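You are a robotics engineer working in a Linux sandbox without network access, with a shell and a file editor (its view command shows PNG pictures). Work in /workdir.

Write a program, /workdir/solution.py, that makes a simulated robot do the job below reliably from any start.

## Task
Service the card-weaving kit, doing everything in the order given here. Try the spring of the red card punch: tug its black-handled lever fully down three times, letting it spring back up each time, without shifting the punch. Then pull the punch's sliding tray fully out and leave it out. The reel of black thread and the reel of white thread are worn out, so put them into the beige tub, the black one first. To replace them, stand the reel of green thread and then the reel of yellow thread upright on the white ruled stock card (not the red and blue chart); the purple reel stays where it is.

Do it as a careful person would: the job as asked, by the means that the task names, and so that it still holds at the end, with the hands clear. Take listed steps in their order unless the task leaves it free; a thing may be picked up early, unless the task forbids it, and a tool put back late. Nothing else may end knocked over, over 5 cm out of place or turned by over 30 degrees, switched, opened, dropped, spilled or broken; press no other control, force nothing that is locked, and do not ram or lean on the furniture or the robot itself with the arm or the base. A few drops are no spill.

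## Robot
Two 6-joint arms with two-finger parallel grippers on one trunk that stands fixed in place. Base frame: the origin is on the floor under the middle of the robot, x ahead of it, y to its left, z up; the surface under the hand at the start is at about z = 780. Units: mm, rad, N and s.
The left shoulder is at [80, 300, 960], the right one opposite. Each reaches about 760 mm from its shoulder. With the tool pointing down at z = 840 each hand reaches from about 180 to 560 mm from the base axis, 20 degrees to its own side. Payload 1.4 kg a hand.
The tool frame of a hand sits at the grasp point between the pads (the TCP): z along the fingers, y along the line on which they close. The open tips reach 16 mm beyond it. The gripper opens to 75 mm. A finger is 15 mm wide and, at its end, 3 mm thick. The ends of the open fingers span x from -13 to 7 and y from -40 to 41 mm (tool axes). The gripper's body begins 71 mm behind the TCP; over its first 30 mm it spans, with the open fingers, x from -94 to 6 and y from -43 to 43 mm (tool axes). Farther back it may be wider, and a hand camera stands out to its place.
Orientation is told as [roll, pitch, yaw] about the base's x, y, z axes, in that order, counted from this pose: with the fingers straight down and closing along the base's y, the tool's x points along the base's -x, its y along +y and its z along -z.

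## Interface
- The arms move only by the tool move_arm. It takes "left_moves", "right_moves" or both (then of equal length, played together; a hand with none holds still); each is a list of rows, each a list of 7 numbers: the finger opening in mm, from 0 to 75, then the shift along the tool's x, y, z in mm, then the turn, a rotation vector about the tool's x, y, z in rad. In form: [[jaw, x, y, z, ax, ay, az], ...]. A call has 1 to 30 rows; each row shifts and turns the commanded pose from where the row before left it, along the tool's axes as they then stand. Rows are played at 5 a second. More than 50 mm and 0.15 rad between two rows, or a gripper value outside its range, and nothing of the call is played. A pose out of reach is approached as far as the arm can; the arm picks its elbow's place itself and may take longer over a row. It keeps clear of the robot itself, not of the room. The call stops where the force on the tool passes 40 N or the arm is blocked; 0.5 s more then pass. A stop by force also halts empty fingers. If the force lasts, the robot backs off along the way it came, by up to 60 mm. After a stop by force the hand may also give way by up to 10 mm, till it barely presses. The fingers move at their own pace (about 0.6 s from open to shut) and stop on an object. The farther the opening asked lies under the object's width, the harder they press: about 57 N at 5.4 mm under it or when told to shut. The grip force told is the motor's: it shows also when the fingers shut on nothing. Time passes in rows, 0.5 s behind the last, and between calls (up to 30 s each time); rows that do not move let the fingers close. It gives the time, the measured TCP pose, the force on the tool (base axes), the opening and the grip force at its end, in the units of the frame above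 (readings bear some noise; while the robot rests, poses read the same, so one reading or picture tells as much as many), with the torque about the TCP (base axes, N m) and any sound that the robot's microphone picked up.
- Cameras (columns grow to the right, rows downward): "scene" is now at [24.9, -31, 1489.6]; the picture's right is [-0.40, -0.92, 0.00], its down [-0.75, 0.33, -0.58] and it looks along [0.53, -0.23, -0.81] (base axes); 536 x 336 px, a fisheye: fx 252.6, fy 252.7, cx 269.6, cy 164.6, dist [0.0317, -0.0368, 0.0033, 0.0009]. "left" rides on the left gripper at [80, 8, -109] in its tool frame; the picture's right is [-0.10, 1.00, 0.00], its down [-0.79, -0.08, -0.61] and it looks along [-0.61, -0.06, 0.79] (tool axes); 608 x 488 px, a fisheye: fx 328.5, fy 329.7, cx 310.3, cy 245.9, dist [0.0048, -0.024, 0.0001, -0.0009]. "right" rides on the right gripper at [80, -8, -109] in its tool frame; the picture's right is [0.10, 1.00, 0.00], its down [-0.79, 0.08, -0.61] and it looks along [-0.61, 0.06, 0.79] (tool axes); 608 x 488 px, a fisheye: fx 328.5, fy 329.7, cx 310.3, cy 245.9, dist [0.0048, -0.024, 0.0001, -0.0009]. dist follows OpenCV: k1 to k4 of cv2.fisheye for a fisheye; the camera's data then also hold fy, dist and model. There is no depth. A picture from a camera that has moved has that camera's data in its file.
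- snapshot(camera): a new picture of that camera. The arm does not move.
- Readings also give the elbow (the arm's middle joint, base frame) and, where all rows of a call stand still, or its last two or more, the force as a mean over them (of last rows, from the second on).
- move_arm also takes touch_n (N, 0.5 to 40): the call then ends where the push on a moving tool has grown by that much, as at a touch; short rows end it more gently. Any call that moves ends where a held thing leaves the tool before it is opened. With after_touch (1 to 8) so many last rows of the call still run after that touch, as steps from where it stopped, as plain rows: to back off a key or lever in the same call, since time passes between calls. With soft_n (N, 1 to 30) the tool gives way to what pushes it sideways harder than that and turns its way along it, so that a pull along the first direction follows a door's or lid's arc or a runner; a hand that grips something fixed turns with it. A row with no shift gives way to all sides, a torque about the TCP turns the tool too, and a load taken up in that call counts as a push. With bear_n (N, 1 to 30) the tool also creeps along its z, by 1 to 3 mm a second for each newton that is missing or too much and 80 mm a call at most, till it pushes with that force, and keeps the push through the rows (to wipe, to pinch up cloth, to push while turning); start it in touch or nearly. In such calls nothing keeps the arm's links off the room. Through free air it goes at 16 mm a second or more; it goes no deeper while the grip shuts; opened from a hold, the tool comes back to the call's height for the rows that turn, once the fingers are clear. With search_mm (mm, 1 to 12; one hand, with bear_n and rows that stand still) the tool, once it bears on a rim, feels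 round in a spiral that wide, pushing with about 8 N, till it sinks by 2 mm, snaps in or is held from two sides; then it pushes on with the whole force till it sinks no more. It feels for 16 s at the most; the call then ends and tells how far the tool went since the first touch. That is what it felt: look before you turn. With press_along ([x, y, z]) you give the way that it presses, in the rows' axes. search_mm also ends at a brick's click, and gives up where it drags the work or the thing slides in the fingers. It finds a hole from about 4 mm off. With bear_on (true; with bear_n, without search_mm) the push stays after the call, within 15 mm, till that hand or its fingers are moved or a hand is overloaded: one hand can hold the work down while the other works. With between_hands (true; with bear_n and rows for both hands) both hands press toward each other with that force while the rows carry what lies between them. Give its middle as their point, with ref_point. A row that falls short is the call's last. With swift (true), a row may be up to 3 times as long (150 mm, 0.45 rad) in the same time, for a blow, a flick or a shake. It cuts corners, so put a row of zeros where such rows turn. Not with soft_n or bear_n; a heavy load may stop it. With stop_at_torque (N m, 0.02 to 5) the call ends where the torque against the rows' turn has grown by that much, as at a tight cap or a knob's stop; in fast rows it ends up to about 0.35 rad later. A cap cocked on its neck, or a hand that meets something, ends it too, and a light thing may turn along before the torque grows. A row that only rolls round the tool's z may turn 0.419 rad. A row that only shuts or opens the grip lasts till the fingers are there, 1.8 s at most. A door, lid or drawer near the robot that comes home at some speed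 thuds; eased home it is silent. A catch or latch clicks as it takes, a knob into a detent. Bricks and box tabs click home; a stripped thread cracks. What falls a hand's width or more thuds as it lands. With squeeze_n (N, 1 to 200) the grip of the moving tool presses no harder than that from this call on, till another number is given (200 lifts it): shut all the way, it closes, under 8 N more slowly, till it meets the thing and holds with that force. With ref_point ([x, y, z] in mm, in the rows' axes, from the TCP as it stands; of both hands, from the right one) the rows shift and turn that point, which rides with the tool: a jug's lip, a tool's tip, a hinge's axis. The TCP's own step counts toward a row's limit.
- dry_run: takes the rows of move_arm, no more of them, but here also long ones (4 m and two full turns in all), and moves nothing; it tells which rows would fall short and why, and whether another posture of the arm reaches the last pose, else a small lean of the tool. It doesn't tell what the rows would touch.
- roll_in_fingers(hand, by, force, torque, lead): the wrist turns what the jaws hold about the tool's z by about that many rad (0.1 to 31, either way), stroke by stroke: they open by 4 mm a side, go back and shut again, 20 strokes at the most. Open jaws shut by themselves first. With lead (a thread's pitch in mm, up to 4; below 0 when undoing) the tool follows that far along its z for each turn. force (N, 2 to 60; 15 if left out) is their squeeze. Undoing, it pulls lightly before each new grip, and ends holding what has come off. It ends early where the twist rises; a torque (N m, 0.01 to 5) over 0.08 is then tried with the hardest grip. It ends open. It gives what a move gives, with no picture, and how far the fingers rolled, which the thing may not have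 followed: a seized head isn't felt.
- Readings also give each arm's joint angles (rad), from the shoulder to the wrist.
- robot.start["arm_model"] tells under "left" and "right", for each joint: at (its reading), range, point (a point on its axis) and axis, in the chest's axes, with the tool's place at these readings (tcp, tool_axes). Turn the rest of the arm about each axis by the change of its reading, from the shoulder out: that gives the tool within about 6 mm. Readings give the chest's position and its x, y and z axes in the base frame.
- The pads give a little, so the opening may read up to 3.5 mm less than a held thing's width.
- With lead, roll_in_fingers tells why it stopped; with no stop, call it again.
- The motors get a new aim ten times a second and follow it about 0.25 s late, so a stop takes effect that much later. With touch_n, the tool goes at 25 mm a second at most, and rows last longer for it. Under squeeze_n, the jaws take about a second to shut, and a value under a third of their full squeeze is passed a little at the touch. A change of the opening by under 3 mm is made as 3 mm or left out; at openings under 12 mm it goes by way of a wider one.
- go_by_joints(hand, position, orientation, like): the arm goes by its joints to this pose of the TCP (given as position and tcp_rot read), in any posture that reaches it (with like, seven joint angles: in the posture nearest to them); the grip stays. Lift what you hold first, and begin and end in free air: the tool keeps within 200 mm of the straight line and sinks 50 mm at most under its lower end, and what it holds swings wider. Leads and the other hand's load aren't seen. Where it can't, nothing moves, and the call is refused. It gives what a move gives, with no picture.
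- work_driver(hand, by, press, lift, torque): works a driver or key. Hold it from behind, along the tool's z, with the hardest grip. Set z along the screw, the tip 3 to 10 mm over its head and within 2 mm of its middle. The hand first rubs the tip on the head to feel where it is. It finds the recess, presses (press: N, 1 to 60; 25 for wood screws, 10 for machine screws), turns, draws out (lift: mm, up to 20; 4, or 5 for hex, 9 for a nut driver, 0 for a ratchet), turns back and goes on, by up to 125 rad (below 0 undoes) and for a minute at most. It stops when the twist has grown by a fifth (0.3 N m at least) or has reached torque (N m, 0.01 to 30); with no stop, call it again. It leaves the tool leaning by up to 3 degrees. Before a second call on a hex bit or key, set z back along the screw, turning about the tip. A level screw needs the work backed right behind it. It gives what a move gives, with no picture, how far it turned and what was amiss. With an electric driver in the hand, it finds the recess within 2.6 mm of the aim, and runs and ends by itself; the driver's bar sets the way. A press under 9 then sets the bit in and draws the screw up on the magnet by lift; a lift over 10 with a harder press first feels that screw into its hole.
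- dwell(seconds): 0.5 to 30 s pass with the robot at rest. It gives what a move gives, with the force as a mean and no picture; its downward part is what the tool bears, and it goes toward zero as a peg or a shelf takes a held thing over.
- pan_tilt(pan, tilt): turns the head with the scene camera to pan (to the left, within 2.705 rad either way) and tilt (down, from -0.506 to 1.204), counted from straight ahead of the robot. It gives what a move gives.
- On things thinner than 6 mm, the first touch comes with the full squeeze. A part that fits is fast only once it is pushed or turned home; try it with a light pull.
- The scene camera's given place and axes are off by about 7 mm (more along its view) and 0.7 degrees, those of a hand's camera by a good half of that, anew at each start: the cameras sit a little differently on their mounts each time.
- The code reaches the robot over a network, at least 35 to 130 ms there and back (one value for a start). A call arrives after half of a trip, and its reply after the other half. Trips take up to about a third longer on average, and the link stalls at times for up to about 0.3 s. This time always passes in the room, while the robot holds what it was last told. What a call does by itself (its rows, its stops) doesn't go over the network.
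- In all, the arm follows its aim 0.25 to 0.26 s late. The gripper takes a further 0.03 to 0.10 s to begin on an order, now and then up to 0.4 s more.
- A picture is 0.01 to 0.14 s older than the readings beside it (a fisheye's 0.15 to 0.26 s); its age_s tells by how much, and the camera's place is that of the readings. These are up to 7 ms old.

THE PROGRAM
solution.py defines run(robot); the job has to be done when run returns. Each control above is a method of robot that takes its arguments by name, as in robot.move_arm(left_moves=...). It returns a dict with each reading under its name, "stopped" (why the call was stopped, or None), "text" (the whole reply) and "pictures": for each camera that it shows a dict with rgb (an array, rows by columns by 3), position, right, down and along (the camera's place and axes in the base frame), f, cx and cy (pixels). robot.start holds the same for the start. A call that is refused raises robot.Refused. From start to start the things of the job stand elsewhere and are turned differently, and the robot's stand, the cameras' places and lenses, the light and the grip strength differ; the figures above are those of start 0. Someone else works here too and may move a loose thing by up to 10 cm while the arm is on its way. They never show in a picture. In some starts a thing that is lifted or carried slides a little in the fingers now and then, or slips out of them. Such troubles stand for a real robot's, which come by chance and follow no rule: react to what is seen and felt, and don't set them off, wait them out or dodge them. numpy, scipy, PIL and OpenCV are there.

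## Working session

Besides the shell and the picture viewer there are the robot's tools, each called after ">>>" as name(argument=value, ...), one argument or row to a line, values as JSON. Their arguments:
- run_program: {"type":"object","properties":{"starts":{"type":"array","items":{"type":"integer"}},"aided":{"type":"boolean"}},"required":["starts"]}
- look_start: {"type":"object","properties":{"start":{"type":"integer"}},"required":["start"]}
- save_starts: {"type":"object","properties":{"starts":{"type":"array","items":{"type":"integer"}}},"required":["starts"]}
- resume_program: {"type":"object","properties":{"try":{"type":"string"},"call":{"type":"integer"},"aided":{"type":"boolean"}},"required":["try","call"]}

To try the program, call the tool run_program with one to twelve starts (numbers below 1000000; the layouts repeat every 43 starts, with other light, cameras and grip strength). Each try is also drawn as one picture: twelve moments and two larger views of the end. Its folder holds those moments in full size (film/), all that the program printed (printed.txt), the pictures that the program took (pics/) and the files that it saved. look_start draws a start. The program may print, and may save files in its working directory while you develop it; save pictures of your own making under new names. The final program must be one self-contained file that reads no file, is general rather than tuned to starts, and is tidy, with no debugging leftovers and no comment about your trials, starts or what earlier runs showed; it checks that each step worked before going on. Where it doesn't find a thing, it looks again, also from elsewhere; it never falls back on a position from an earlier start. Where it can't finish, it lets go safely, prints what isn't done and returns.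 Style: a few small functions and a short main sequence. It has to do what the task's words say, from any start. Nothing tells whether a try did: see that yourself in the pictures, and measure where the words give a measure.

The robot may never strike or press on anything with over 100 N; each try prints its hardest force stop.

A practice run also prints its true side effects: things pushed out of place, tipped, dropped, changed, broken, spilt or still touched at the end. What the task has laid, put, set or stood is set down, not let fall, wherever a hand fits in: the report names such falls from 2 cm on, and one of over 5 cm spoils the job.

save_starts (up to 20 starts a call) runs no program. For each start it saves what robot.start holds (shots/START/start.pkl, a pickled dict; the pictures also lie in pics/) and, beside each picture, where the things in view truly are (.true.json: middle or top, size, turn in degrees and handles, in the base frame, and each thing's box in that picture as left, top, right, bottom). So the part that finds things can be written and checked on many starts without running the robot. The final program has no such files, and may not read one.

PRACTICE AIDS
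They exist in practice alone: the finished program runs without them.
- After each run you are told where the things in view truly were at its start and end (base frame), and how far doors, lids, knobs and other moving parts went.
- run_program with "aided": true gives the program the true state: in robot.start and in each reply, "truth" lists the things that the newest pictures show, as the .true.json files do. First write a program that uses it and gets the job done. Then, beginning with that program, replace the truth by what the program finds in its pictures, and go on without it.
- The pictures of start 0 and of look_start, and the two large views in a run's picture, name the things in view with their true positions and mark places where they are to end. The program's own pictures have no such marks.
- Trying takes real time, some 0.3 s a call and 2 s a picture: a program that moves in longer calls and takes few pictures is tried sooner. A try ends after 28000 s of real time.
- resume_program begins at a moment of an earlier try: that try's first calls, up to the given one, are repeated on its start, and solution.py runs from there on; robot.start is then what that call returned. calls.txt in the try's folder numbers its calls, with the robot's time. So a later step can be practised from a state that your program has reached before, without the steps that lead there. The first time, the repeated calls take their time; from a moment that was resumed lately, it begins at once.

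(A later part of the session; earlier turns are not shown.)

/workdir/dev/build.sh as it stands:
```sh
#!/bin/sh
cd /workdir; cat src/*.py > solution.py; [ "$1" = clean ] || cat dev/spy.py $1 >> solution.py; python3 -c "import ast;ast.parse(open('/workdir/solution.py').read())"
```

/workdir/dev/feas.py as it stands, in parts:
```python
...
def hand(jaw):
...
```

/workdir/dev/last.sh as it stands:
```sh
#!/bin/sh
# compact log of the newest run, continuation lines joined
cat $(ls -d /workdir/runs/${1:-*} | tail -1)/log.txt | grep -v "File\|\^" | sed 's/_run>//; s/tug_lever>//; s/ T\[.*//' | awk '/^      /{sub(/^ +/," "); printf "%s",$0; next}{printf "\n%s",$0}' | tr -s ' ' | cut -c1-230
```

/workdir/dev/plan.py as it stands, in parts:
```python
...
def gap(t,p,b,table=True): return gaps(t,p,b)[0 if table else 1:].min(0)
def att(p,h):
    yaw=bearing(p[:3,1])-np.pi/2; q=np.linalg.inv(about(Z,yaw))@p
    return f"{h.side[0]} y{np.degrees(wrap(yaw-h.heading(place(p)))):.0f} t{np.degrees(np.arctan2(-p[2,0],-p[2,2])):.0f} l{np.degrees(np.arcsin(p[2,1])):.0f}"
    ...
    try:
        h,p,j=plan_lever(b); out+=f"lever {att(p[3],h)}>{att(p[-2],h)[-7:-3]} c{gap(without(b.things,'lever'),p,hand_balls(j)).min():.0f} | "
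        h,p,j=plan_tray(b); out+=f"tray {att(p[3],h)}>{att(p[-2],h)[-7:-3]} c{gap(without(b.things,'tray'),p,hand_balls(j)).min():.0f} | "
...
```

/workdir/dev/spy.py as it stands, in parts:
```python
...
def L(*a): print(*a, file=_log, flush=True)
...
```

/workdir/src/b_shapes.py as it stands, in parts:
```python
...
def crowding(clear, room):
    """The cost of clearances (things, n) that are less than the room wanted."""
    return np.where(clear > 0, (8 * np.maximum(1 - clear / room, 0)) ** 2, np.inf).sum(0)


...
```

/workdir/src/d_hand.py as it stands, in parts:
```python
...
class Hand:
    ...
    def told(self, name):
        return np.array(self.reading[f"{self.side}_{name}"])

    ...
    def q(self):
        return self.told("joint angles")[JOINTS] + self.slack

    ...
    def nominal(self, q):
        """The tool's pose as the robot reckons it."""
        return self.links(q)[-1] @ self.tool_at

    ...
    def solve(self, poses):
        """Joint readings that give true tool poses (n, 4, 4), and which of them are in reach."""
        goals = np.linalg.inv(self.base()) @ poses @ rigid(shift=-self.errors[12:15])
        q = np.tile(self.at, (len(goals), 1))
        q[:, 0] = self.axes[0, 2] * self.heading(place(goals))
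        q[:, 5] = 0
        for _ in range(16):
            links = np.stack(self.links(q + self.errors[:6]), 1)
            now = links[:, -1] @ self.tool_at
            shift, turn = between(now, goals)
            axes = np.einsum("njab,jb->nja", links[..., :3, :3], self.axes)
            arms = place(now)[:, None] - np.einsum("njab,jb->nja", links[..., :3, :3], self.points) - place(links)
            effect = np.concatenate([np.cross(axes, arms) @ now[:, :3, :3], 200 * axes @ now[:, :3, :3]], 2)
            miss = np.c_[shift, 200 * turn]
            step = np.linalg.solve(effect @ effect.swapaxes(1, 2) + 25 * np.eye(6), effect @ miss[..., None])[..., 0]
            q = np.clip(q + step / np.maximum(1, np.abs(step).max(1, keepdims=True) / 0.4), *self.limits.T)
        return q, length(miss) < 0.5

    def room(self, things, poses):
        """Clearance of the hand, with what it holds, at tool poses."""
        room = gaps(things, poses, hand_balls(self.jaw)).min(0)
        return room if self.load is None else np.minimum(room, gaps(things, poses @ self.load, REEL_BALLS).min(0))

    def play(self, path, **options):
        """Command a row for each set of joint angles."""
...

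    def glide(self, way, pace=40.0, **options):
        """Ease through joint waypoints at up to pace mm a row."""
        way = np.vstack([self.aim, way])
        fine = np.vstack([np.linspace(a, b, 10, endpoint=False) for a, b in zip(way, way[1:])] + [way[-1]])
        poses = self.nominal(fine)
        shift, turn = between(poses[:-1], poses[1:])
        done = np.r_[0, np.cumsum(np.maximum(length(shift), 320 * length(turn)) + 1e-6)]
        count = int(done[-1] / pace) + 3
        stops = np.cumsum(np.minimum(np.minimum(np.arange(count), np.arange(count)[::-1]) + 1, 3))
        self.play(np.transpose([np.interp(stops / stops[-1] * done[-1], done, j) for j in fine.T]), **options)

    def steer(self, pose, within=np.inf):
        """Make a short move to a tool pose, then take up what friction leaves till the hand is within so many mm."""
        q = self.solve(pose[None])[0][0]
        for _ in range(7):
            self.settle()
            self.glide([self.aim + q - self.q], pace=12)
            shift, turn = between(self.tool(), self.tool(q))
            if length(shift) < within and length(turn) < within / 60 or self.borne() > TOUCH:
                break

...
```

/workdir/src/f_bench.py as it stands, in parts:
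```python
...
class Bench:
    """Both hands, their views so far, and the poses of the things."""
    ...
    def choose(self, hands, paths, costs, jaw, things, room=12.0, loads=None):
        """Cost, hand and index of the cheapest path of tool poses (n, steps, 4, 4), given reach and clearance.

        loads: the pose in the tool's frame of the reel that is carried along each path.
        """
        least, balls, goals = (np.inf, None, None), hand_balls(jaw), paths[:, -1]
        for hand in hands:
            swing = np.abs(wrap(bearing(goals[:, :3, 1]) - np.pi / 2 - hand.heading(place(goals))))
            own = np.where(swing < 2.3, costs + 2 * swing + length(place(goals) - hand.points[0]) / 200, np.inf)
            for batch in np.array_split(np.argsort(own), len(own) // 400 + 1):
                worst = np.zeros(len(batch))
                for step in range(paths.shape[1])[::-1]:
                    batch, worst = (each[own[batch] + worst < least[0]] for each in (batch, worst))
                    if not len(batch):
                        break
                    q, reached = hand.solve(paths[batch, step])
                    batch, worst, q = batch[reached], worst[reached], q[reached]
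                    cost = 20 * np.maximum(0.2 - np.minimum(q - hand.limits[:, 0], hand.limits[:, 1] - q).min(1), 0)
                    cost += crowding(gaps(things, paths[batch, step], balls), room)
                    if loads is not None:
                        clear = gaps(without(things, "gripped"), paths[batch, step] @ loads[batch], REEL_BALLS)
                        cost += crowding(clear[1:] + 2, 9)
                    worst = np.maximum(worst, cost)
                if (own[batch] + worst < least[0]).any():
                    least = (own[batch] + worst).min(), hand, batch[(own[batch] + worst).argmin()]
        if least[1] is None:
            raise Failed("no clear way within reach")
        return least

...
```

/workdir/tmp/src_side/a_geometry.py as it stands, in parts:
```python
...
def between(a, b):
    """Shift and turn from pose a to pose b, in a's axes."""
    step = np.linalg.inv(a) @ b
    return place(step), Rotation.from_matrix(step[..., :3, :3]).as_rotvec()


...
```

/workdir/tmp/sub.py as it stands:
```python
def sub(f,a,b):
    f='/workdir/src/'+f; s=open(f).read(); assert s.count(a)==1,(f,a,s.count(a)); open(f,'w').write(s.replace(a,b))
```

```bash
cd /workdir; grep -v "^#" $(ls -d runs/* | tail -1)/log.txt | cut -c1-200
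```

```text
X start aim [1050.  550.  500.] lag [ -1.   7. -46.] [6.7, -0.4, 6.0] [-9.  1. -2.] [0.4, -0.5, 0.4] []
X (0, -5) aim [1039.  592.  469.] lag [ 2. 27.  1.] [-3.1, 1.0, -13.1] [3. 0. 2.] [0.1, 0.3, 0.3] []
X (0, -5) aim [1030.  629.  441.] lag [ 16. -39.  17.] [2.3, 0.6, 3.3] [-12.   1.  -4.] [-0.3, 0.2, -0.5] []
X (0, -5) aim [1023.  661.  415.] lag [ 21. -25.   7.] [2.2, 0.6, -4.7] [-6. -0. -1.] [0.1, 0.1, 0.2] []
X (0, -5) aim [1018.  691.  391.] lag [ 18. -16.   4.] [1.7, 1.6, -5.8] [ 7. -1.  2.] [0.0, 0.1, 0.2] []
X (0, -5) aim [1014.  718.  367.] lag [16. -1. -7.] [1.2, 0.6, -9.2] [-1. -0.  1.] [0.3, -0.2, 0.3] []
X (0, 5) aim [1018.  691.  391.] lag [ 13. -14.  11.] [0.2, 0.6, -4.6] [-6. -0. -1.] [-0.0, 0.2, 0.2] []
X (0, 5) aim [1023.  661.  415.] lag [  7. -11.   8.] [0.1, 0.6, -1.8] [-2.  1.  0.] [-0.0, -0.0, 0.0] []
X (0, 5) aim [1030.  629.  441.] lag [-7.  2.  1.] [-0.5, -0.8, 3.7] [-10.  -0.  -2.] [0.2, -0.4, 1.1] []
X (0, 5) aim [1039.  592.  469.] lag [-17.  11.  -6.] [-0.6, 1.6, 7.7] [4. 0. 0.] [-0.0, 0.6, 0.3] []
X (0, 5) aim [1050.  550.  500.] lag [-22.   9.  -4.] [-0.8, 0.3, 11.4] [8. 1. 0.] [-0.1, -0.4, 1.1] []
X (0, 5) aim [1065.  500.  535.] lag [-7. -6.  8.] [-0.8, 0.6, 5.6] [12. -0.  2.] [0.1, 0.5, 0.9] []
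X (0, -5) aim [1050.  550.  500.] lag [  8. -31.  10.] [2.0, 0.6, 6.3] [-10.  -1.  -3.] [-0.3, 0.3, -0.4] []
X (0, -5) aim [1039.  592.  469.] lag [ 16. -19.  10.] [0.9, 0.3, -4.0] [4. 1. 1.] [0.2, -0.6, 1.3] []
X (0, -5) aim [1030.  629.  441.] lag [ 25. -24.   5.] [2.5, 0.3, -6.9] [-9.  0. -1.] [-0.1, -0.1, 0.1] []
X (0, -5) aim [1023.  661.  415.] lag [ 28. -21.   3.] [2.5, 0.3, -10.3] [-7.  0. -0.] [-0.1, -0.6, 0.1] []
X (0, -5) aim [1018.  691.  391.] lag [16. -7. -0.] [1.1, 0.3, -7.6] [-3.  1.  2.] [-0.1, -0.6, 0.2] []
X (-1, 0) aim [1010.  707.  383.] lag [ 17. -14.   6.] [1.0, 0.6, -6.1] [ 6. -1.  2.] [-0.1, 0.5, -0.5] []
X (-1, 0) aim [1001.  723.  376.] lag [ 6. -0. -1.] [0.3, 0.3, -3.9] [-1.  0.  1.] [0.0, -0.4, 1.3] []
X (-1, 0) aim [993. 738. 369.] lag [ 7. -4.  2.] [0.3, 0.3, -3.4] [2. 0. 1.] [0.1, -0.5, -0.1] []
X (1, 0) aim [1001.  723.  376.] lag [ 8. -7.  2.] [0.8, 0.3, -2.7] [2. 0. 1.] [0.2, -0.4, 0.9] []
X (1, 0) aim [1010.  707.  383.] lag [ 12. -10.   3.] [0.9, 0.3, -4.0] [-6. -0. -1.] [0.1, -0.1, -0.3] []
X (1, 0) aim [1018.  691.  391.] lag [ 14. -16.   7.] [1.2, 0.3, -3.7] [-8. -1. -1.] [-0.1, -0.2, -0.1] []
X (1, 0) aim [1027.  674.  399.] lag [ 8. -3.  3.] [-0.0, 0.3, -4.6] [-16.  -0.  -3.] [-0.2, -0.2, 0.1] []
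X (0, 0) aim [1027.  674.  399.] lag [ 8. -3.  1.] [0.3, 0.3, -4.3] [-6. -0. -0.] [0.2, -0.2, 0.8] []
X (0, 0) aim [1027.  674.  399.] lag [ 8. -1.  1.] [0.0, 0.3, -5.1] [-6. -1. -0.] [-0.0, -0.2, -0.0] []
X (-1, -5) aim [1014.  718.  367.] lag [  9.   6. -10.] [0.7, 1.6, -7.1] [-2.  0.  1.] [-0.2, 0.9, 0.6] []
X (1, -5) aim [1020.  728.  352.] lag [16.  0. -6.] [0.9, 1.6, -9.3] [-1. -1.  2.] [-0.1, 0.4, -0.4] []
X (-1, -5) aim [1010.  766.  324.] lag [15. -4. -8.] [1.8, 0.3, -6.7] [-6.  0. -0.] [0.1, -0.5, 0.6] []
X (1, -5) aim [1016.  774.  310.] lag [ 23. -10.  -2.] [1.7, 0.3, -10.6] [-0.  0.  2.] [0.1, 0.0, 0.2] []
X start aim [1050.  800.  500.] lag [ 20.  -6. -15.] [2.8, 1.4, -7.9] [1. 0. 3.] [0.2, 0.3, 0.7] []
X (0, -5) aim [1052.  817.  482.] lag [ 21. -10.   2.] [0.2, 0.2, -9.0] [8. 0. 2.] [-0.2, 0.0, -0.8] []
X (0, -5) aim [1054.  832.  464.] lag [ 14.   6. -11.] [-0.3, 0.2, -9.5] [-0. -0.  2.] [0.1, -0.1, -0.8] []
X (0, -5) aim [1057.  847.  447.] lag [15.  4. -9.] [-0.2, 0.2, -9.3] [-2. -0.  2.] [-0.1, -0.3, -0.0] []
X (0, -5) aim [1060.  860.  430.] lag [16. -6.  1.] [-0.4, 1.1, -7.8] [7. 1. 2.] [-0.1, -0.2, 0.8] []
X (0, -5) aim [1064.  873.  413.] lag [17.  2. -8.] [-0.5, 0.2, -10.1] [3. 0. 1.] [-0.3, -0.3, -0.7] []
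X (0, 5) aim [1060.  860.  430.] lag [ 13. -13.   9.] [-0.1, 0.2, -4.4] [ 2. -0.  1.] [-0.0, -0.2, -0.1] []
X (0, 5) aim [1057.  847.  447.] lag [  5. -15.  11.] [0.9, 0.2, 1.6] [-5.  1. -0.] [-0.0, 0.2, -0.1] []
X (0, 5) aim [1054.  832.  464.] lag [ -2. -18.  12.] [1.8, 0.2, 6.6] [-5. -1. -1.] [-0.1, -0.1, 0.4] []
X (0, 5) aim [1052.  817.  482.] lag [ -6. -24.  16.] [2.8, 0.2, 11.2] [-2.  0. -3.] [0.2, 0.4, 1.0] []
X (0, 5) aim [1050.  800.  500.] lag [-11. -17.  13.] [2.0, 0.2, 11.7] [-9.  0. -2.] [-0.0, -0.1, -0.7] []
X (0, 5) aim [1049.  782.  519.] lag [-16. -14.   9.] [2.4, 0.2, 14.1] [-2.  0. -3.] [0.2, 0.2, 0.5] []
X (0, -5) aim [1050.  800.  500.] lag [ -6. -12.   3.] [2.5, 0.2, 8.0] [ 7.  1. -1.] [-0.1, 0.0, 0.3] []
X (0, -5) aim [1052.  817.  482.] lag [-2. -5. -5.] [2.4, 0.2, 4.3] [6. 1. 1.] [0.1, 0.0, 1.0] []
X (0, -5) aim [1054.  832.  464.] lag [ 5. -9.  1.] [1.3, 0.2, 0.3] [ 4. -0.  1.] [0.1, 0.3, -0.1] []
X (0, -5) aim [1057.  847.  447.] lag [10. -8. -0.] [1.0, 0.2, -2.7] [ 1. -0.  1.] [-0.1, -0.3, 0.1] []
X (0, -5) aim [1060.  860.  430.] lag [  9.   7. -10.] [-0.4, 0.2, -7.0] [-2.  0.  1.] [-0.1, -0.5, -0.2] []
X (-1, 0) aim [1054.  873.  424.] lag [ 9.  2. -4.] [-0.3, 0.2, -5.4] [2. 0. 1.] [-0.0, 0.2, -0.3] []
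X (-1, 0) aim [1047.  885.  418.] lag [ 5. -7.  1.] [1.0, 0.2, -0.6] [4. 0. 1.] [0.3, 0.0, 1.0] []
X (-1, 0) aim [1041.  897.  412.] lag [ 3. -7.  0.] [1.4, 0.2, 0.9] [5. 1. 1.] [-0.1, 0.1, -0.4] []
X (1, 0) aim [1047.  885.  418.] lag [  7. -17.   4.] [2.5, 1.4, 1.7] [3. 1. 1.] [0.1, 0.4, 0.1] []
X (1, 0) aim [1054.  873.  424.] lag [ 10. -21.   7.] [2.6, 0.2, 1.4] [-4.  0.  1.] [0.0, -0.1, 0.3] []
X (1, 0) aim [1060.  860.  430.] lag [ 13. -25.   9.] [2.6, 1.1, 0.3] [-14.  -0.  -1.] [0.2, -0.1, 0.3] []
X (1, 0) aim [1067.  848.  436.] lag [ 18. -26.  14.] [1.5, 1.4, -2.6] [-7.  0. -1.] [-0.5, 0.7, -0.8] []
X (0, 0) aim [1067.  848.  436.] lag [ 16. -26.  14.] [1.7, 1.4, -1.3] [-8. -0. -0.] [-0.2, 0.7, 0.4] []
X (0, 0) aim [1067.  848.  436.] lag [ 16. -26.  14.] [1.7, 1.4, -1.3] [-7.  1.  1.] [-0.2, 0.7, 0.4] []
X (-1, -5) aim [1064.  873.  413.] lag [ 19. -10.   1.] [0.2, 0.2, -7.9] [0. 1. 2.] [-0.2, -0.1, -0.6] []
X (1, -5) aim [1074.  873.  403.] lag [ 18. -10.  -0.] [0.5, 0.2, -7.4] [-1.  0.  2.] [-0.0, 0.5, 0.6] []
X (-1, -5) aim [1073.  896.  381.] lag [ 19. -10.  -1.] [0.5, 0.2, -7.6] [-0. -0.  2.] [-0.0, -0.1, 0.4] []
X (1, -5) aim [1084.  894.  372.] lag [ 19. -10.  -3.] [0.8, 0.2, -7.5] [-1.  0.  1.] [-0.1, -0.4, 1.0] []
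clock: 74.7
left_position: [701.2, 299.4, 849.7]
left_tcp_rot: [-0.002, -0.8, 0.0]
left_wrist_force: [-0.8, 0.3, 1.0]
left_torque: [-0.01, 0.07, -0.02]
left_gripper_width: 75.0
left_grip_force: 0.0
left_joint angles: [0.0, 1.065, 0.0, 0.904, 0.375, 1.569, 0.0]
left_elbow: [311.0, 300.0, 1087.8]
right_position: [398.5, -303.1, 884.5]
right_tcp_rot: [-0.007, -0.007, 0.002]
right_wrist_force: [0.4, 0.1, 0.0]
right_torque: [-0.01, 0.01, 0.0]
right_gripper_width: 75.0
right_grip_force: 0.1
right_joint angles: [-0.003, 0.466, 0.0, 1.628, 1.04, 1.578, -0.007]
right_elbow: [199.1, -301.1, 1196.0]
left joints allow a turn about the tool's z of: [2.094, -2.094]
chest position: [-0.0, 0.1, 959.8]
chest axes: [[1.0, 0.0, 0.0], [0.0, 1.0, 0.0], [0.0, 0.0, 1.0]]
head pan, tilt: [-0.262, 1.197]
```

```bash
cd /workdir; cat > tmp/x.py <<'E'
def _run(robot):
    b=Bench(robot); h=b.hands[1]; h.errors=np.zeros(21); h.limits[2,0]=0.27
    np.set_printoptions(precision=0,suppress=True)
    def show(tag):
        s,u=between(h.nominal(h.q-h.slack),h.nominal(h.aim)); s=h.nominal(h.q)[:3,:3]@s
        return f"{str(tag):9s} {1000*(h.aim-h.q+h.slack)[1:4]} x{s[0]:.1f} z{s[2]:.1f} F{h.told('wrist_force')[0]:.0f}"
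    for e in (0.5,0.58,0.66,0.75):
        h.glide([[0,0.8,1.1,0.5,1.57,0]]); 
        h.glide([[0,1.3-e/2,e,0.7-e/2,1.57,0]],20); q0=h.aim; p0=h.nominal(q0)
        for k,(dq) in enumerate([0,0.015,0.03,0.045,0.06,0.045,0.03,0.045,0.06]):
            if k: h.glide([q0+[0,dq,0,-dq,0,0]],12)
            t=show((e,dq))
            for _ in range(2):
                h.reading=robot.dwell(seconds=0.7); t+=' | '+show('')[9:]
            L('X',t)
E
dev/build.sh tmp/x.py
```

```text
(no output)
```

>>> run_program(
  starts=[20],
  aided=true,
)

```text
start 20: the program ran to its end; ended at 144 s after 112 calls; force stops 0; side effects: none; picture: runs/040_start20/film.png
truly, at the start (base frame, mm): card punch lever middle [767.0, 110.0, 932.0], turned to -0.0 degrees (shut 0.0, open 36.0); card punch tray middle [759.0, 110.0, 801.0], slid to 0.0 (shut 0.0, open 120.0); thread spool middle [690.0, -104.0, 805.0], turned -90.0 degrees; waste tub middle [708.0, -412.0, 828.0], turned -95.0 degrees; thread spool middle [690.0, -136.0, 805.0], turned -90.0 degrees; thread spool middle [511.0, -3.0, 801.0], turned 26.0 degrees; pasteboard stock card middle [539.0, -92.0, 780.0], turned 36.0 degrees; thread spool middle [489.0, -292.0, 801.0], turned -91.0 degrees; thread spool middle [580.0, -420.0, 801.0], turned -90.0 degrees; ink pad middle [570.0, 500.0, 788.0], turned -90.0 degrees; sponge middle [700.0, 350.0, 796.0]; bead dish middle [690.0, -120.0, 796.0], turned -90.0 degrees; rubber stamp middle [730.0, 520.0, 819.0], turned -90.0 degrees; card punch middle [730.0, 110.0, 827.0], turned -90.0 degrees
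truly, at the end (base frame, mm): card punch lever middle [767.0, 110.0, 932.0], turned to -0.0 degrees (shut 0.0, open 36.0); card punch tray middle [759.0, 110.0, 801.0], slid to 0.0 (shut 0.0, open 120.0); thread spool middle [690.0, -104.0, 805.0], turned -90.0 degrees; waste tub middle [708.0, -412.0, 828.0], turned -95.0 degrees; thread spool middle [690.0, -136.0, 805.0], turned -90.0 degrees; thread spool middle [511.0, -3.0, 801.0], turned 26.0 degrees; pasteboard stock card middle [539.0, -92.0, 780.0], turned 36.0 degrees; thread spool middle [489.0, -292.0, 801.0], turned -91.0 degrees; sponge middle [700.0, 350.0, 796.0]; thread spool middle [580.0, -420.0, 801.0], turned -90.0 degrees; card punch ram middle [829.0, 110.0, 839.0], slid to -0.0 (shut 0.0, open 10.0); card punch middle [730.0, 110.0, 827.0], turned -90.0 degrees; green card blank middle [840.0, 425.0, 780.0], turned -95.0 degrees; rubber stamp middle [730.0, 520.0, 819.0], turned -90.0 degrees; pliers middle [942.0, 303.0, 788.0], turned 10.0 degrees; ink pad middle [570.0, 500.0, 788.0], turned -90.0 degrees
truly, parts that move: card punch lever turns from 0 (shut) to 36 (open) degrees: -0 at the start, -0 to -0 on the way, -0 at the end; card punch tray slides from 0 (shut) to 120 (open) mm: 0 at the start, 0 to 0 on the way, 0 at the end; card punch ram slides from 0 (shut) to 10 (open) mm: -0 at the start, -0 to -0 on the way, -0 at the end
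calls 112 pictures 0 cpu 0
```

```bash
cd /workdir; grep -v "^#" $(ls -d runs/* | tail -1)/log.txt | cut -c1-200
```

```text
X (0.5, 0)  [-15.   6. -28.] x2.8 z13.0 F16 |  [ 3. -3. -9.] x1.7 z1.1 F8 |  [ 3. -6. -9.] x1.9 z2.4 F8
X (0.5, 0.015) [ 4. -3. -0.] x0.4 z-1.4 F12 |  [ 11. -29.   9.] x1.6 z3.7 F-7 |  [ 11. -29.   9.] x1.6 z3.7 F-7
X (0.5, 0.03) [  5.  13. -16.] x1.4 z-6.0 F-5 |  [  5.  15. -16.] x1.3 z-6.9 F3 |  [  5.  15. -16.] x1.3 z-6.9 F4
X (0.5, 0.045) [  9.   1. -14.] x2.2 z-3.8 F-6 |  [ 11.   1. -14.] x2.3 z-5.1 F-4 |  [  9.   1. -14.] x2.2 z-3.8 F-3
X (0.5, 0.06) [ 19. -17.  -4.] x2.7 z-4.6 F-10 |  [ 19. -17.  -4.] x2.7 z-4.6 F-4 |  [ 19. -17.  -4.] x2.7 z-4.6 F-4
X (0.5, 0.045) [-20.  36. -17.] x-1.3 z1.0 F9 |  [-20.  32. -17.] x-1.0 z2.8 F9 |  [-20.  32. -17.] x-1.0 z2.8 F9
X (0.5, 0.03) [-14.  -3.  -8.] x0.9 z12.4 F-12 |  [-18.  13. -11.] x-0.2 z8.6 F6 |  [-18.  13. -11.] x-0.2 z8.6 F6
X (0.5, 0.045) [-31.  58. -44.] x0.3 z4.1 F9 |  [-31.  51. -40.] x0.3 z6.4 F8 |  [-31.  51. -40.] x0.3 z6.4 F8
X (0.5, 0.06) [-12.  36. -34.] x1.3 z-1.1 F8 |  [ -9.  25. -27.] x1.3 z0.4 F-1 |  [ -9.  25. -27.] x1.3 z0.4 F-1
X (0.58, 0) [-32.  49. -54.] x1.9 z10.4 F5 |  [ -9.  -5. -11.] x1.6 z10.4 F-4 |  [ -9.  -3. -12.] x1.5 z9.7 F-3
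X (0.58, 0.015) [ 7. -1. -8.] x1.6 z-2.7 F1 |  [  6.   2. -10.] x1.5 z-2.9 F-1 |  [  6.   2. -10.] x1.5 z-2.9 F-0
X (0.58, 0.03) [  7.  13. -18.] x1.7 z-6.9 F0 |  [  7.  13. -18.] x1.7 z-6.9 F-2 |  [  7.  13. -18.] x1.7 z-6.9 F-2
X (0.58, 0.045) [  6.  11. -12.] x0.9 z-6.6 F6 |  [  6.  11. -12.] x0.9 z-6.6 F-1 |  [  6.  11. -12.] x0.9 z-6.6 F-1
X (0.58, 0.06) [ 23. -15.   3.] x1.8 z-9.5 F8 |  [ 23. -24.   4.] x2.5 z-5.6 F-6 |  [ 23. -24.   4.] x2.5 z-5.6 F-5
X (0.58, 0.045) [-1. -1.  0.] x0.1 z1.1 F-1 |  [ 1. -1.  0.] x0.1 z-0.2 F1 |  [ 1. -1.  0.] x0.1 z-0.2 F0
X (0.58, 0.03) [-12.  -8.   8.] x-0.8 z10.1 F-2 |  [-11.  -8.   8.] x-0.8 z9.4 F0 |  [-11.  -8.   8.] x-0.8 z9.4 F1
X (0.58, 0.045) [ 1. -1. -7.] x1.1 z1.2 F1 |  [ 1. -1. -7.] x1.1 z1.2 F0 |  [ 1. -1. -7.] x1.1 z1.2 F1
X (0.58, 0.06) [16. -6. -6.] x1.9 z-7.0 F-1 |  [16. -6. -6.] x1.9 z-7.0 F-2 |  [16. -6. -6.] x1.9 z-7.0 F-3
X (0.66, 0) [  7.  19. -23.] x1.9 z-8.6 F7 |  [  7.  21. -21.] x1.4 z-9.9 F5 |  [  7.  21. -21.] x1.4 z-9.9 F4
X (0.66, 0.015) [  6.  18. -20.] x1.4 z-8.1 F2 |  [  6.  18. -20.] x1.4 z-8.1 F-2 |  [  6.  18. -20.] x1.4 z-8.1 F-2
X (0.66, 0.03) [ 12.   7. -11.] x1.4 z-9.0 F8 |  [12.  6. -9.] x1.2 z-8.9 F-1 |  [12.  6. -9.] x1.2 z-8.9 F-0
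X (0.66, 0.045) [  4.  23. -24.] x1.2 z-8.2 F-1 |  [  4.  23. -24.] x1.2 z-8.2 F-1 |  [  4.  23. -24.] x1.2 z-8.2 F-1
X (0.66, 0.06) [14. -1. -6.] x1.4 z-7.8 F-1 |  [14. -1. -6.] x1.4 z-7.8 F-1 |  [14. -1. -6.] x1.4 z-7.8 F-1
X (0.66, 0.045) [ 3. -5. 11.] x-0.9 z-2.0 F3 |  [ 1. -5. 11.] x-1.0 z-0.6 F2 |  [ 1. -5. 11.] x-1.0 z-0.6 F2
X (0.66, 0.03) [-19.   9.  -2.] x-1.3 z9.1 F2 |  [-19.   9.  -2.] x-1.3 z9.1 F2 |  [-19.   9.  -2.] x-1.3 z9.1 F1
X (0.66, 0.045) [ 1. -5. -5.] x1.3 z2.6 F7 |  [ 1. -5. -5.] x1.3 z2.6 F1 |  [ 1. -5. -5.] x1.3 z2.6 F1
X (0.66, 0.06) [ 12.   2. -15.] x2.2 z-6.0 F-2 |  [ 12.   2. -15.] x2.2 z-6.0 F-2 |  [ 12.   2. -15.] x2.2 z-6.0 F-2
X (0.75, 0) [  7.  -7. -12.] x2.8 z0.9 F-6 |  [  7.  -7. -12.] x2.8 z0.9 F-5 |  [  7.  -7. -12.] x2.8 z0.9 F-4
X (0.75, 0.015) [18. -7. -9.] x2.9 z-7.0 F-4 |  [18. -7. -9.] x2.9 z-7.0 F-4 |  [18. -7. -9.] x2.9 z-7.0 F-4
X (0.75, 0.03) [ 11.   1. -16.] x2.6 z-4.6 F-4 |  [ 11.   1. -16.] x2.6 z-4.6 F-4 |  [ 11.   1. -16.] x2.6 z-4.6 F-5
X (0.75, 0.045) [ 12.   1. -11.] x1.8 z-6.3 F-1 |  [  8.   6. -15.] x1.7 z-5.1 F-13 |  [ 10.   5. -13.] x1.6 z-6.3 F-3
X (0.75, 0.06) [ 15.   8. -19.] x2.2 z-9.9 F-4 |  [ 15.   8. -19.] x2.2 z-9.9 F-3 |  [ 15.   8. -19.] x2.2 z-9.9 F-3
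X (0.75, 0.045) [ 5. -4.  2.] x0.4 z-1.9 F1 |  [ 5. -4.  2.] x0.4 z-1.9 F2 |  [ 5. -4.  2.] x0.4 z-1.9 F2
X (0.75, 0.03) [-12.   0.   2.] x-0.7 z7.6 F0 |  [-12.   0.   2.] x-0.7 z7.6 F1 |  [-12.   0.   2.] x-0.7 z7.6 F1
X (0.75, 0.045) [  5.  -2. -10.] x1.8 z-0.4 F0 |  [  5.  -2. -10.] x1.8 z-0.4 F1 |  [  5.  -2. -10.] x1.8 z-0.4 F0
X (0.75, 0.06) [20. -6. -7.] x2.3 z-9.3 F0 |  [20. -6. -7.] x2.3 z-9.3 F-0 |  [20. -6. -7.] x2.3 z-9.3 F0
```

```bash
cd /workdir; cat dev/show.py; dev/last.sh 038_start20 | sed -n '/^#150/,/^#190/p' | grep -v "^#1[5-8][0-9] [0-9]" | cut -c1-150; python3 dev/show.py 038_start20 3 0.7 '#150' '#161' '#188'
```

```text
exec(open('/workdir/dev/lib.py').read())
import types
b=bench(glob.glob(f'/workdir/runs/{sys.argv[1]}*')[0]); cols,s=int(sys.argv[2]),float(sys.argv[3]); ims=[]
for a in sys.argv[4:]:
    v=b.views[int(a)] if a[0]!='#' else min(b.views,key=lambda v:abs(v.log['n']-int(a[1:])))
    i=b.views.index(v); T=dict(b.views[min(i+1,len(b.views)-1)].log['things']); v.pose=v.log['pose']
    if v.log['held']: T[v.log['held']]=v.log['tool']@v.log['load']
    im=draw(v,T,s,0.65,terms=[0]); cv2.putText(im,f"{i} #{v.log['n']}",(5,18),0,0.6,(0,255,255),2); ims.append(im)
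mont(ims,'/workdir/tmp/a.png',cols)
#150 picture 23 left pull_tray>inspect>refresh>look>view
 view 20 ties 6 0.5s
 fit punch v1 n1 [714.6 121.9 780. ] yaw0 up1.00 s0.84 moved [0.6 1.6 0. ] 0.1s
 fit shaded green v1 n1 [492.4 3.6 801.5] yaw0 up1.00 s0.56 0.1s
 fit green v1 n4225 [492.4 3.6 801.5] yaw0 up1.00 s0.56 moved [-0.5 -2.7 0. ] 0.1s
 plan_tray [] left [658.8 126.9 862.8] y7 t55 l0 .. [683.6 122.7 820.8] y6 t55 l0 .. [564. 121.7 866.8] y10 t45 l0 2.0s
#161 picture 24 left pull_tray>approach>refresh>look>view
 view 21 ties 6 0.4s
 fit shaded black v1 n1 [669.7 -91.2 805.5] yaw0 up1.00 s0.32 0.1s
 fit black v1 n4113 [ 707.1 -148.3 801.5] yaw0 up1.00 s0.30 moved [ 34.5 -53.1 -4. ] 0.2s
 best tray 0.70 [ 0. -6.5 0. ]
 update tray True
#188 picture 25 left pull_tray>look>view
 view 22 ties 5 0.5s
 best tray 0.69 [-62. 0. 0.]
== state 188
#190 294s move_reel>arrived>inspect>view_point>travel r n10 [ 574.4 -382. 970.4] y-1 t30 l0 F[-13.2 0.3 -5.1] w75.0 g0.1
```

View /workdir/tmp/a.png

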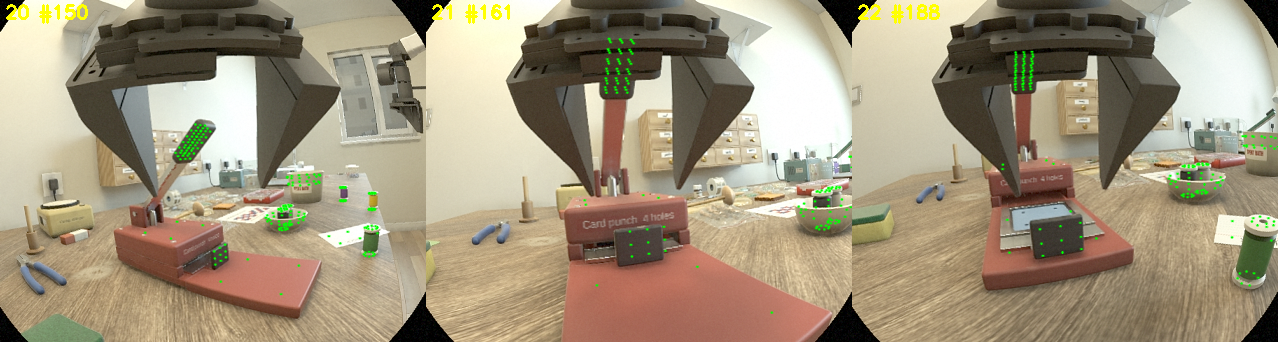

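```bash
cd /workdir; cat > tmp/e.py <<'E'
import sys; sys.path.insert(0,'tmp')
from sub import sub
sub('d_hand.py','''            miss = np.c_[shift, 200 * turn]
            step = np.linalg.solve(effect @ effect.swapaxes(1, 2) + 25 * np.eye(6), effect @ miss[..., None])[..., 0]
''','''            miss = np.c_[shift, 200 * turn]
            for _ in range(2):  # the second time without the joints that are held by their limits
                step = np.linalg.solve(effect @ effect.swapaxes(1, 2) + 25 * np.eye(6), effect @ miss[..., None])[..., 0]
                effect *= (np.clip(q + step, *self.limits.T) != q)[..., None]
''')
sub('d_hand.py','''    def room(self, things, poses):''','''    def strain(self, q):
        """The cost of postures near the joints' limits, or near the stretched elbow, where the arm wavers."""
        margin = np.minimum(q - self.limits[:, 0], self.limits[:, 1] - q).min(1)
        return 20 * np.maximum(0.2 - margin, 0) + (np.maximum(0.8 - q[:, 2], 0) / 0.06) ** 2

    def room(self, things, poses):''')
sub('f_bench.py','''                    cost = 20 * np.maximum(0.2 - np.minimum(q - hand.limits[:, 0], hand.limits[:, 1] - q).min(1), 0)
                    cost += crowding(''','''                    cost = hand.strain(q) + crowding(''')
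sub('d_hand.py','''    def glide(self, way, pace=40.0, **options):
        """Ease through joint waypoints at up to pace mm a row."""''','''    def glide(self, way, pace=40.0, rest=0):
        """Ease through joint waypoints at up to pace mm a row, then rest for some rows."""''')
sub('d_hand.py','''        self.play(np.transpose([np.interp(stops / stops[-1] * done[-1], done, j) for j in fine.T]), **options)''',
'''        stops = np.r_[stops / stops[-1], np.ones(rest)] * done[-1]
        self.play(np.transpose([np.interp(stops, done, joint) for joint in fine.T]))''')
sub('d_hand.py','''self.glide([self.aim + q - self.q], pace=12)''','''self.glide([self.aim + q - self.q], pace=12, rest=2)''')
E
python3 tmp/e.py
sed -i 's/def att(p,h):/def att(p,h):\n    return att0(p,h)+f" e{100*h.solve(p[None])[0][0,2]:.0f}"\ndef att0(p,h):/; s/{att(p\[-2\],h)\[-7:-3\]}/{att0(p[-2],h)[-7:-3]}/g' dev/plan.py
(timeout 570 python3 dev/plan.py $(seq 0 16) > tmp/p1.txt 2>&1 &  timeout 570 python3 dev/plan.py $(seq 17 32) > tmp/p2.txt 2>&1; wait); cat tmp/p1.txt tmp/p2.txt | sed 's/ a[0-9]* s\[[^]]*\]//g; s/ y-\?[0-9]*//g'
```

```text
0: lever l t0 l50 e98> t0  c29 | tray l t49 l0 e138> t45 c11 | black r t20 l-8 e80 c10 > r t20 l8 e78 c11/15 h2 | white r t15 l-8 e82 c8 > r t10 l-16 e81 c4/6 h14 | green r t15 l0 e178 c17 > r t15 l0 e162 c17/54 h0 |ellow r t15 l0 e200 c17 > r t15 l0 e168 c16/32 h0 |  15s
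1: lever l t0 l50 e175> t0  c29 | tray l t49 l0 e199> t45 c11 | black r t25 l-8 e87 c10 > r t30 l-8 e122 c9/6 h6 | white r t30 l0 e76 c9 > r t35 l0 e145 c5/6 h6 | green r t15 l0 e177 c17 > r t15 l0 e163 c17/41 h0 |ellow r t15 l0 e202 c17 > r t15 l0 e139 c15/27 h0 |  14s
2: lever l t0 l50 e78> t0  c29 | tray l t49 l0 e121> t45 c11 | black r t45 l-16 e73 c9 > r t40 l0 e92 c9/8 h10 | white r t40 l-8 e86 c7 > r t25 l-8 e68 c7/9 h14 | green r t40 l0 e102 c15 > r t40 l-0 e225 c15/99 h0 |ellow r t15 l0 e144 c17 > r t15 l-0 e133 c17/24 h0 |  16s
3: lever l t0 l50 e150> t0  c29 | tray l t49 l0 e180> t45 c11 | black r t15 l0 e77 c9 > r t20 l-8 e97 c12/17 h2 | white r t15 l0 e85 c9 > r t25 l0 e85 c6/5 h10 | green r t15 l0 e190 c17 > r t15 l0 e206 c17/99 h0 |ellow r t25 l0 e186 c16 > r t25 l0 e202 c16/24 h0 |  15s
4: lever r t0 l-50 e157>t0 l c29 | tray r t49 l0 e189> t45 c11 | black r t15 l0 e143 c10 > r t20 l8 e93 c12/17 h2 | white r t15 l0 e140 c10 > r t30 l0 e100 c5/4 h10 | green r t15 l0 e222 c17 > r t15 l0 e223 c17/66 h0 |ellow r t15 l0 e206 c17 > r t15 l-0 e213 c12/30 h0 |  16s
5: lever l t15 l50 e85>t15  c29 | tray l t49 l0 e102> t40 c11 | black r t0 l24 e96 c9 > r t35 l16 e66 c8/4 h18 | white r t25 l-16 e91 c8 > r t40 l-16 e75 c6/7 h22 | green r t20 l0 e104 c16 > r t20 l0 e189 c16/84 h0 |ellow r t15 l0 e98 c17 > r t15 l-0 e155 c16/27 h0 |  19s
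6: lever l t0 l50 e102> t0  c29 | tray l t49 l0 e134> t45 c11 | black r t50 l-16 e68 c9 > r t35 l8 e166 c8/7 h6 | white r t55 l-8 e84 c3 > r t20 l-8 e152 c5/4 h6 | green l t15 l0 e147 c17 > l t15 l0 e105 c17/99 h0 |ellow r t5 l0 e111 c13 > r t10 l0 e84 c15/32 h0 |  12s
7: lever l t0 l50 e122> t0  c29 | tray l t49 l0 e154> t45 c11 | black r t30 l-8 e81 c10 > r t35 l0 e89 c11/6 h6 | white r t30 l-8 e103 c8 > r t35 l0 e94 c5/6 h14 | green r t35 l0 e104 c15 > r t35 l-0 e226 c15/99 h0 |ellow r t15 l0 e213 c17 > r t15 l0 e150 c17/24 h0 |  14s
8: lever l t0 l50 e122> t0  c29 | tray l t49 l0 e154> t45 c11 | black r t25 l-16 e102 c10 > r t30 l-8 e147 c9/6 h6 | white r t15 l-16 e106 c9 > r t10 l0 e122 c10/10 h2 | green r t20 l0 e104 c16 > r t20 l0 e165 c16/84 h0 |ellow r t15 l0 e180 c17 > r t15 l-0 e167 c14/32 h0 |  13s
9: lever l t0 l50 e98> t0  c29 | tray l t49 l0 e138> t25 c11 | black r t20 l-8 e80 c10 > r t20 l8 e80 c11/15 h2 | white r t15 l-8 e82 c8 > r t10 l-16 e82 c4/6 h14 | green l t15 l0 e166 c17 > l t15 l0 e102 c17/99 h0 |ellow r t15 l0 e212 c17 > r t15 l0 e186 c15/33 h0 |  15s
10: lever l t15 l50 e85>t15  c29 | tray l t49 l0 e102> t45 c11 | black r t0 l24 e96 c9 > r t30 l0 e78 c9/13 h18 | white r t10 l-24 e85 c10 > r t30 l-16 e88 c10/3 h30 | green r t25 l0 e111 c16 > r t25 l0 e193 c16/69 h0 |ellow r t15 l0 e187 c17 > r t15 l0 e140 c17/26 h0 |  20s
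11: lever l t0 l50 e78> t0  c29 | tray l t49 l0 e121> t45 c11 | black r t45 l-16 e73 c9 > r t40 l0 e77 c9/8 h10 | white r t40 l-8 e86 c7 > r t40 l-16 e86 c4/8 h22 | green r t20 l0 e110 c16 > r t20 l0 e150 c16/73 h0 |ellow r t15 l0 e155 c17 > r t15 l0 e130 c13/31 h0 |  16s
12: lever l t15 l50 e85>t15  c29 | tray l t49 l0 e102> t45 c11 | black r t35 l-16 e73 c9 > r t45 l0 e71 c9/5 h14 | white r t40 l-8 e90 c7 > r t40 l8 e68 c7/4 h30 | green r t15 l0 e103 c17 > r t15 l0 e135 c17/61 h0 |ellow r t15 l0 e175 c17 > r t15 l0 e112 c13/29 h0 |  19s
13: lever l t15 l50 e85>t15  c29 | tray l t49 l0 e102> t45 c11 | black r t30 l-16 e71 c7 > r t40 l-8 e74 c8/7 h14 | white r t40 l-8 e90 c7 > r t35 l16 e72 c5/4 h26 | green r t35 l0 e111 c15 > r t35 l0 e202 c15/99 h0 |ellow r t15 l0 e155 c17 > r t15 l0 e113 c17/24 h0 |  20s
14: lever l t0 l50 e98> t0  c29 | tray l t49 l0 e145> t45 c11 | black r t20 l-8 e87 c8 > r t30 l-8 e90 c8/5 h6 | white r t15 l-8 e82 c8 > r t20 l8 e76 c4/11 h14 | green r t15 l0 e118 c17 > r t15 l0 e144 c17/58 h0 |ellow r t15 l0 e214 c17 > r t15 l-0 e148 c17/32 h0 |  18s
15: lever l t0 l50 e151> t0  c29 | tray l t49 l0 e180> t45 c11 | black r t20 l0 e82 c11 > r t20 l8 e81 c10/17 h2 | white r t15 l0 e85 c9 > r t30 l0 e79 c4/3 h10 | green l t15 l0 e179 c17 > l t15 l0 e139 c17/99 h0 |ellow r t15 l0 e197 c17 > r t15 l0 e160 c17/24 h0 |  15s
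16: lever l t0 l50 e78> t0  c29 | tray l t49 l0 e121> t45 c11 | black r t0 l24 e83 c9 > r t20 l8 e93 c10/18 h2 | white r t15 l-24 e81 c9 > r t30 l-8 e92 c6/6 h10 | green r t35 l0 e102 c15 > r t35 l-0 e201 c15/99 h0 |ellow r t15 l0 e173 c15 > r t15 l0 e114 c17/25 h0 |  13s
17: lever l t0 l50 e157> t0  c29 | tray l t49 l0 e177> t15 c11 | black r t35 l-16 e77 c7 > r t35 l0 e112 c10/6 h6 | white r t30 l-16 e84 c8 > r t20 l-8 e91 c8/11 h10 | green l t15 l0 e204 c17 > l t15 l0 e169 c17/99 h0 |ellow r t25 l0 e175 c15 > r t25 l0 e142 c15/33 h0 |  14s
18: lever l t0 l50 e78> t0  c29 | tray l t49 l0 e121> t45 c11 | black r t0 l24 e83 c9 > r t40 l16 e87 c9/5 h26 | white r t25 l-16 e79 c8 > r t40 l-8 e79 c6/4 h26 | green r t15 l0 e121 c17 > r t15 l0 e154 c17/63 h0 |ellow r t15 l0 e124 c17 > r t15 l-0 e154 c15/32 h0 |  20s
19: lever l t-15 l50 e194>-15  c29 | tray l t49 l0 e226> t45 c11 | black r t30 l0 e89 c10 > r t35 l0 e165 c12/6 h6 | white r t25 l0 e93 c9 > r t10 l0 e128 c9/6 h2 | green l t15 l0 e232 c17 > l t15 l0 e205 c17/99 h0 |ellow r t15 l0 e189 c17 > r t15 l0 e136 c12/30 h0 |  15s
20: lever l t-5 l-54 e79>-5 l c29 | tray l t52 l0 e84> t45 c11 | black r t45 l-24 e74 c7 > r t50 l-8 e69 c9/10 h26 | white r t50 l-8 e74 c6 > r t45 l16 e74 c4/5 h34 | green r t20 l0 e96 c16 > r t20 l-0 e136 c16/99 h0 |ellow r t15 l0 e163 c17 > r t20 l0 e82 c17/26 h0 |  19s
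21: lever l t0 l50 e78> t0  c28 | tray l t49 l0 e121> t45 c11 | black r t0 l24 e83 c9 > r t20 l8 e85 c10/18 h2 | white r t15 l-24 e81 c9 > r t30 l-8 e84 c6/6 h10 | green r t40 l0 e111 c12 > r t40 l0 e193 c15/99 h0 |ellow r t15 l0 e177 c17 > r t15 l0 e106 c12/29 h0 |  14s
22: lever l t0 l50 e101> t0  c29 | tray l t49 l0 e134> t15 c11 | black r t35 l-16 e81 c6 > r t45 l0 e80 c9/5 h14 | white r t30 l-16 e77 c8 > r t35 l8 e66 c8/3 h30 | green l t15 l0 e165 c17 > l t15 l0 e96 c17/99 h0 |ellow r t15 l0 e167 c17 > r t15 l0 e115 c14/32 h0 |  20s
23: lever l t0 l50 e78> t0  c29 | tray l t49 l0 e121> t45 c11 | black r t0 l24 e83 c9 > r t35 l16 e88 c8/4 h18 | white r t45 l-8 e115 c6 > r t35 l-16 e73 c6/7 h18 | green r t15 l0 e117 c17 > r t15 l0 e142 c17/99 h0 |ellow r t15 l0 e161 c17 > r t15 l0 e112 c14/28 h0 |  18s
24: lever l t0 l-60 e81>t0 l c29 | tray l t54 l-12 e79>44 l c6 | black r t40 l-24 e77 c7 > r t50 l0 e71 c7/5 h22 | white r t40 l-16 e80 c7 > r t45 l8 e74 c6/4 h34 | green r t30 l0 e97 c15 > r t30 l-0 e164 c15/99 h0 |ellow r t15 l0 e144 c17 > r t15 l0 e87 c12/29 h0 |  20s
25: lever l t0 l50 e79> t0  c29 | tray l t49 l0 e121> t45 c11 | black r t45 l-16 e73 c9 > r t40 l0 e71 c8/8 h6 | white r t40 l-8 e86 c7 > r t35 l-16 e84 c4/8 h26 | green r t15 l0 e95 c17 > r t15 l0 e179 c17/99 h0 |ellow r t15 l0 e186 c17 > r t15 l0 e159 c16/27 h0 |  17s
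26: lever l t0 l50 e78> t0  c29 | tray l t49 l0 e121> t45 c11 | black r t30 l-16 e74 c7 > r t35 l0 e100 c10/6 h6 | white r t15 l-24 e81 c9 > r t20 l8 e90 c8/4 h10 | green r t40 l0 e98 c15 > r t40 l-0 e185 c15/57 h0 |ellow r t15 l0 e179 c17 > r t15 l0 e77 c14/28 h0 |  13s
27: lever l t0 l50 e138> t0  c29 | tray l t49 l0 e165> t45 c11 | black r t0 l16 e78 c9 > r t20 l-8 e83 c10/13 h6 | white r t15 l-16 e87 c9 > r t30 l-8 e111 c8/3 h14 | green l t30 l0 e102 c15 > l t30 l0 e155 c15/77 h0 |ellow r t15 l0 e197 c17 > r t15 l0 e137 c12/32 h0 |  15s
28: lever l t0 l50 e157> t0  c29 | tray l t49 l0 e177> t40 c11 | black r t55 l-8 e76 c9 > r t40 l0 e114 c8/7 h6 | white r t40 l-8 e79 c8 > r t35 l8 e106 c5/6 h10 | green l t15 l0 e216 c17 > l t15 l0 e143 c17/84 h0 |ellow r t15 l0 e124 c17 > r t15 l0 e119 c13/32 h0 |  12s
29: lever l t0 l50 e122> t0  c29 | tray l t49 l0 e154> t45 c11 | black r t30 l-8 e81 c10 > r t35 l0 e106 c11/6 h6 | white r t30 l-8 e103 c8 > r t35 l0 e111 c5/6 h14 | green r t15 l0 e141 c17 > r t15 l0 e193 c17/99 h0 |ellow r t15 l0 e206 c17 > r t15 l0 e164 c17/24 h0 |  13s
30: lever l t0 l50 e78> t0  c29 | tray l t49 l0 e121> t45 c11 | black r t0 l24 e83 c9 > r t25 l0 e72 c9/13 h10 | white r t15 l-24 e81 c9 > r t35 l-8 e97 c11/3 h22 | green r t20 l0 e109 c16 > r t20 l0 e139 c16/58 h0 |ellow r t15 l0 e149 c17 > r t15 l0 e118 c13/31 h0 |  18s
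31: lever l t0 l50 e121> t0  c29 | tray l t49 l0 e154> t45 c11 | black r t20 l-16 e100 c10 > r t30 l-8 e106 c10/5 h6 | white r t15 l-16 e107 c9 > r t15 l8 e97 c6/3 h10 | green r t20 l0 e103 c16 > r t20 l-0 e198 c16/99 h0 |ellow r t15 l0 e208 c17 > r t15 l0 e163 c17/27 h0 |  15s
32: lever l t0 l50 e121> t0  c29 | tray l t49 l0 e154> t45 c11 | black r t10 l-16 e93 c10 > r t20 l8 e151 c10/13 h2 | white r t20 l-8 e82 c8 > r t30 l0 e155 c4/3 h10 | green r t15 l0 e142 c17 > r t15 l0 e181 c17/91 h0 |ellow r t20 l0 e209 c14 > r t20 l0 e161 c16/24 h0 |  16s
```

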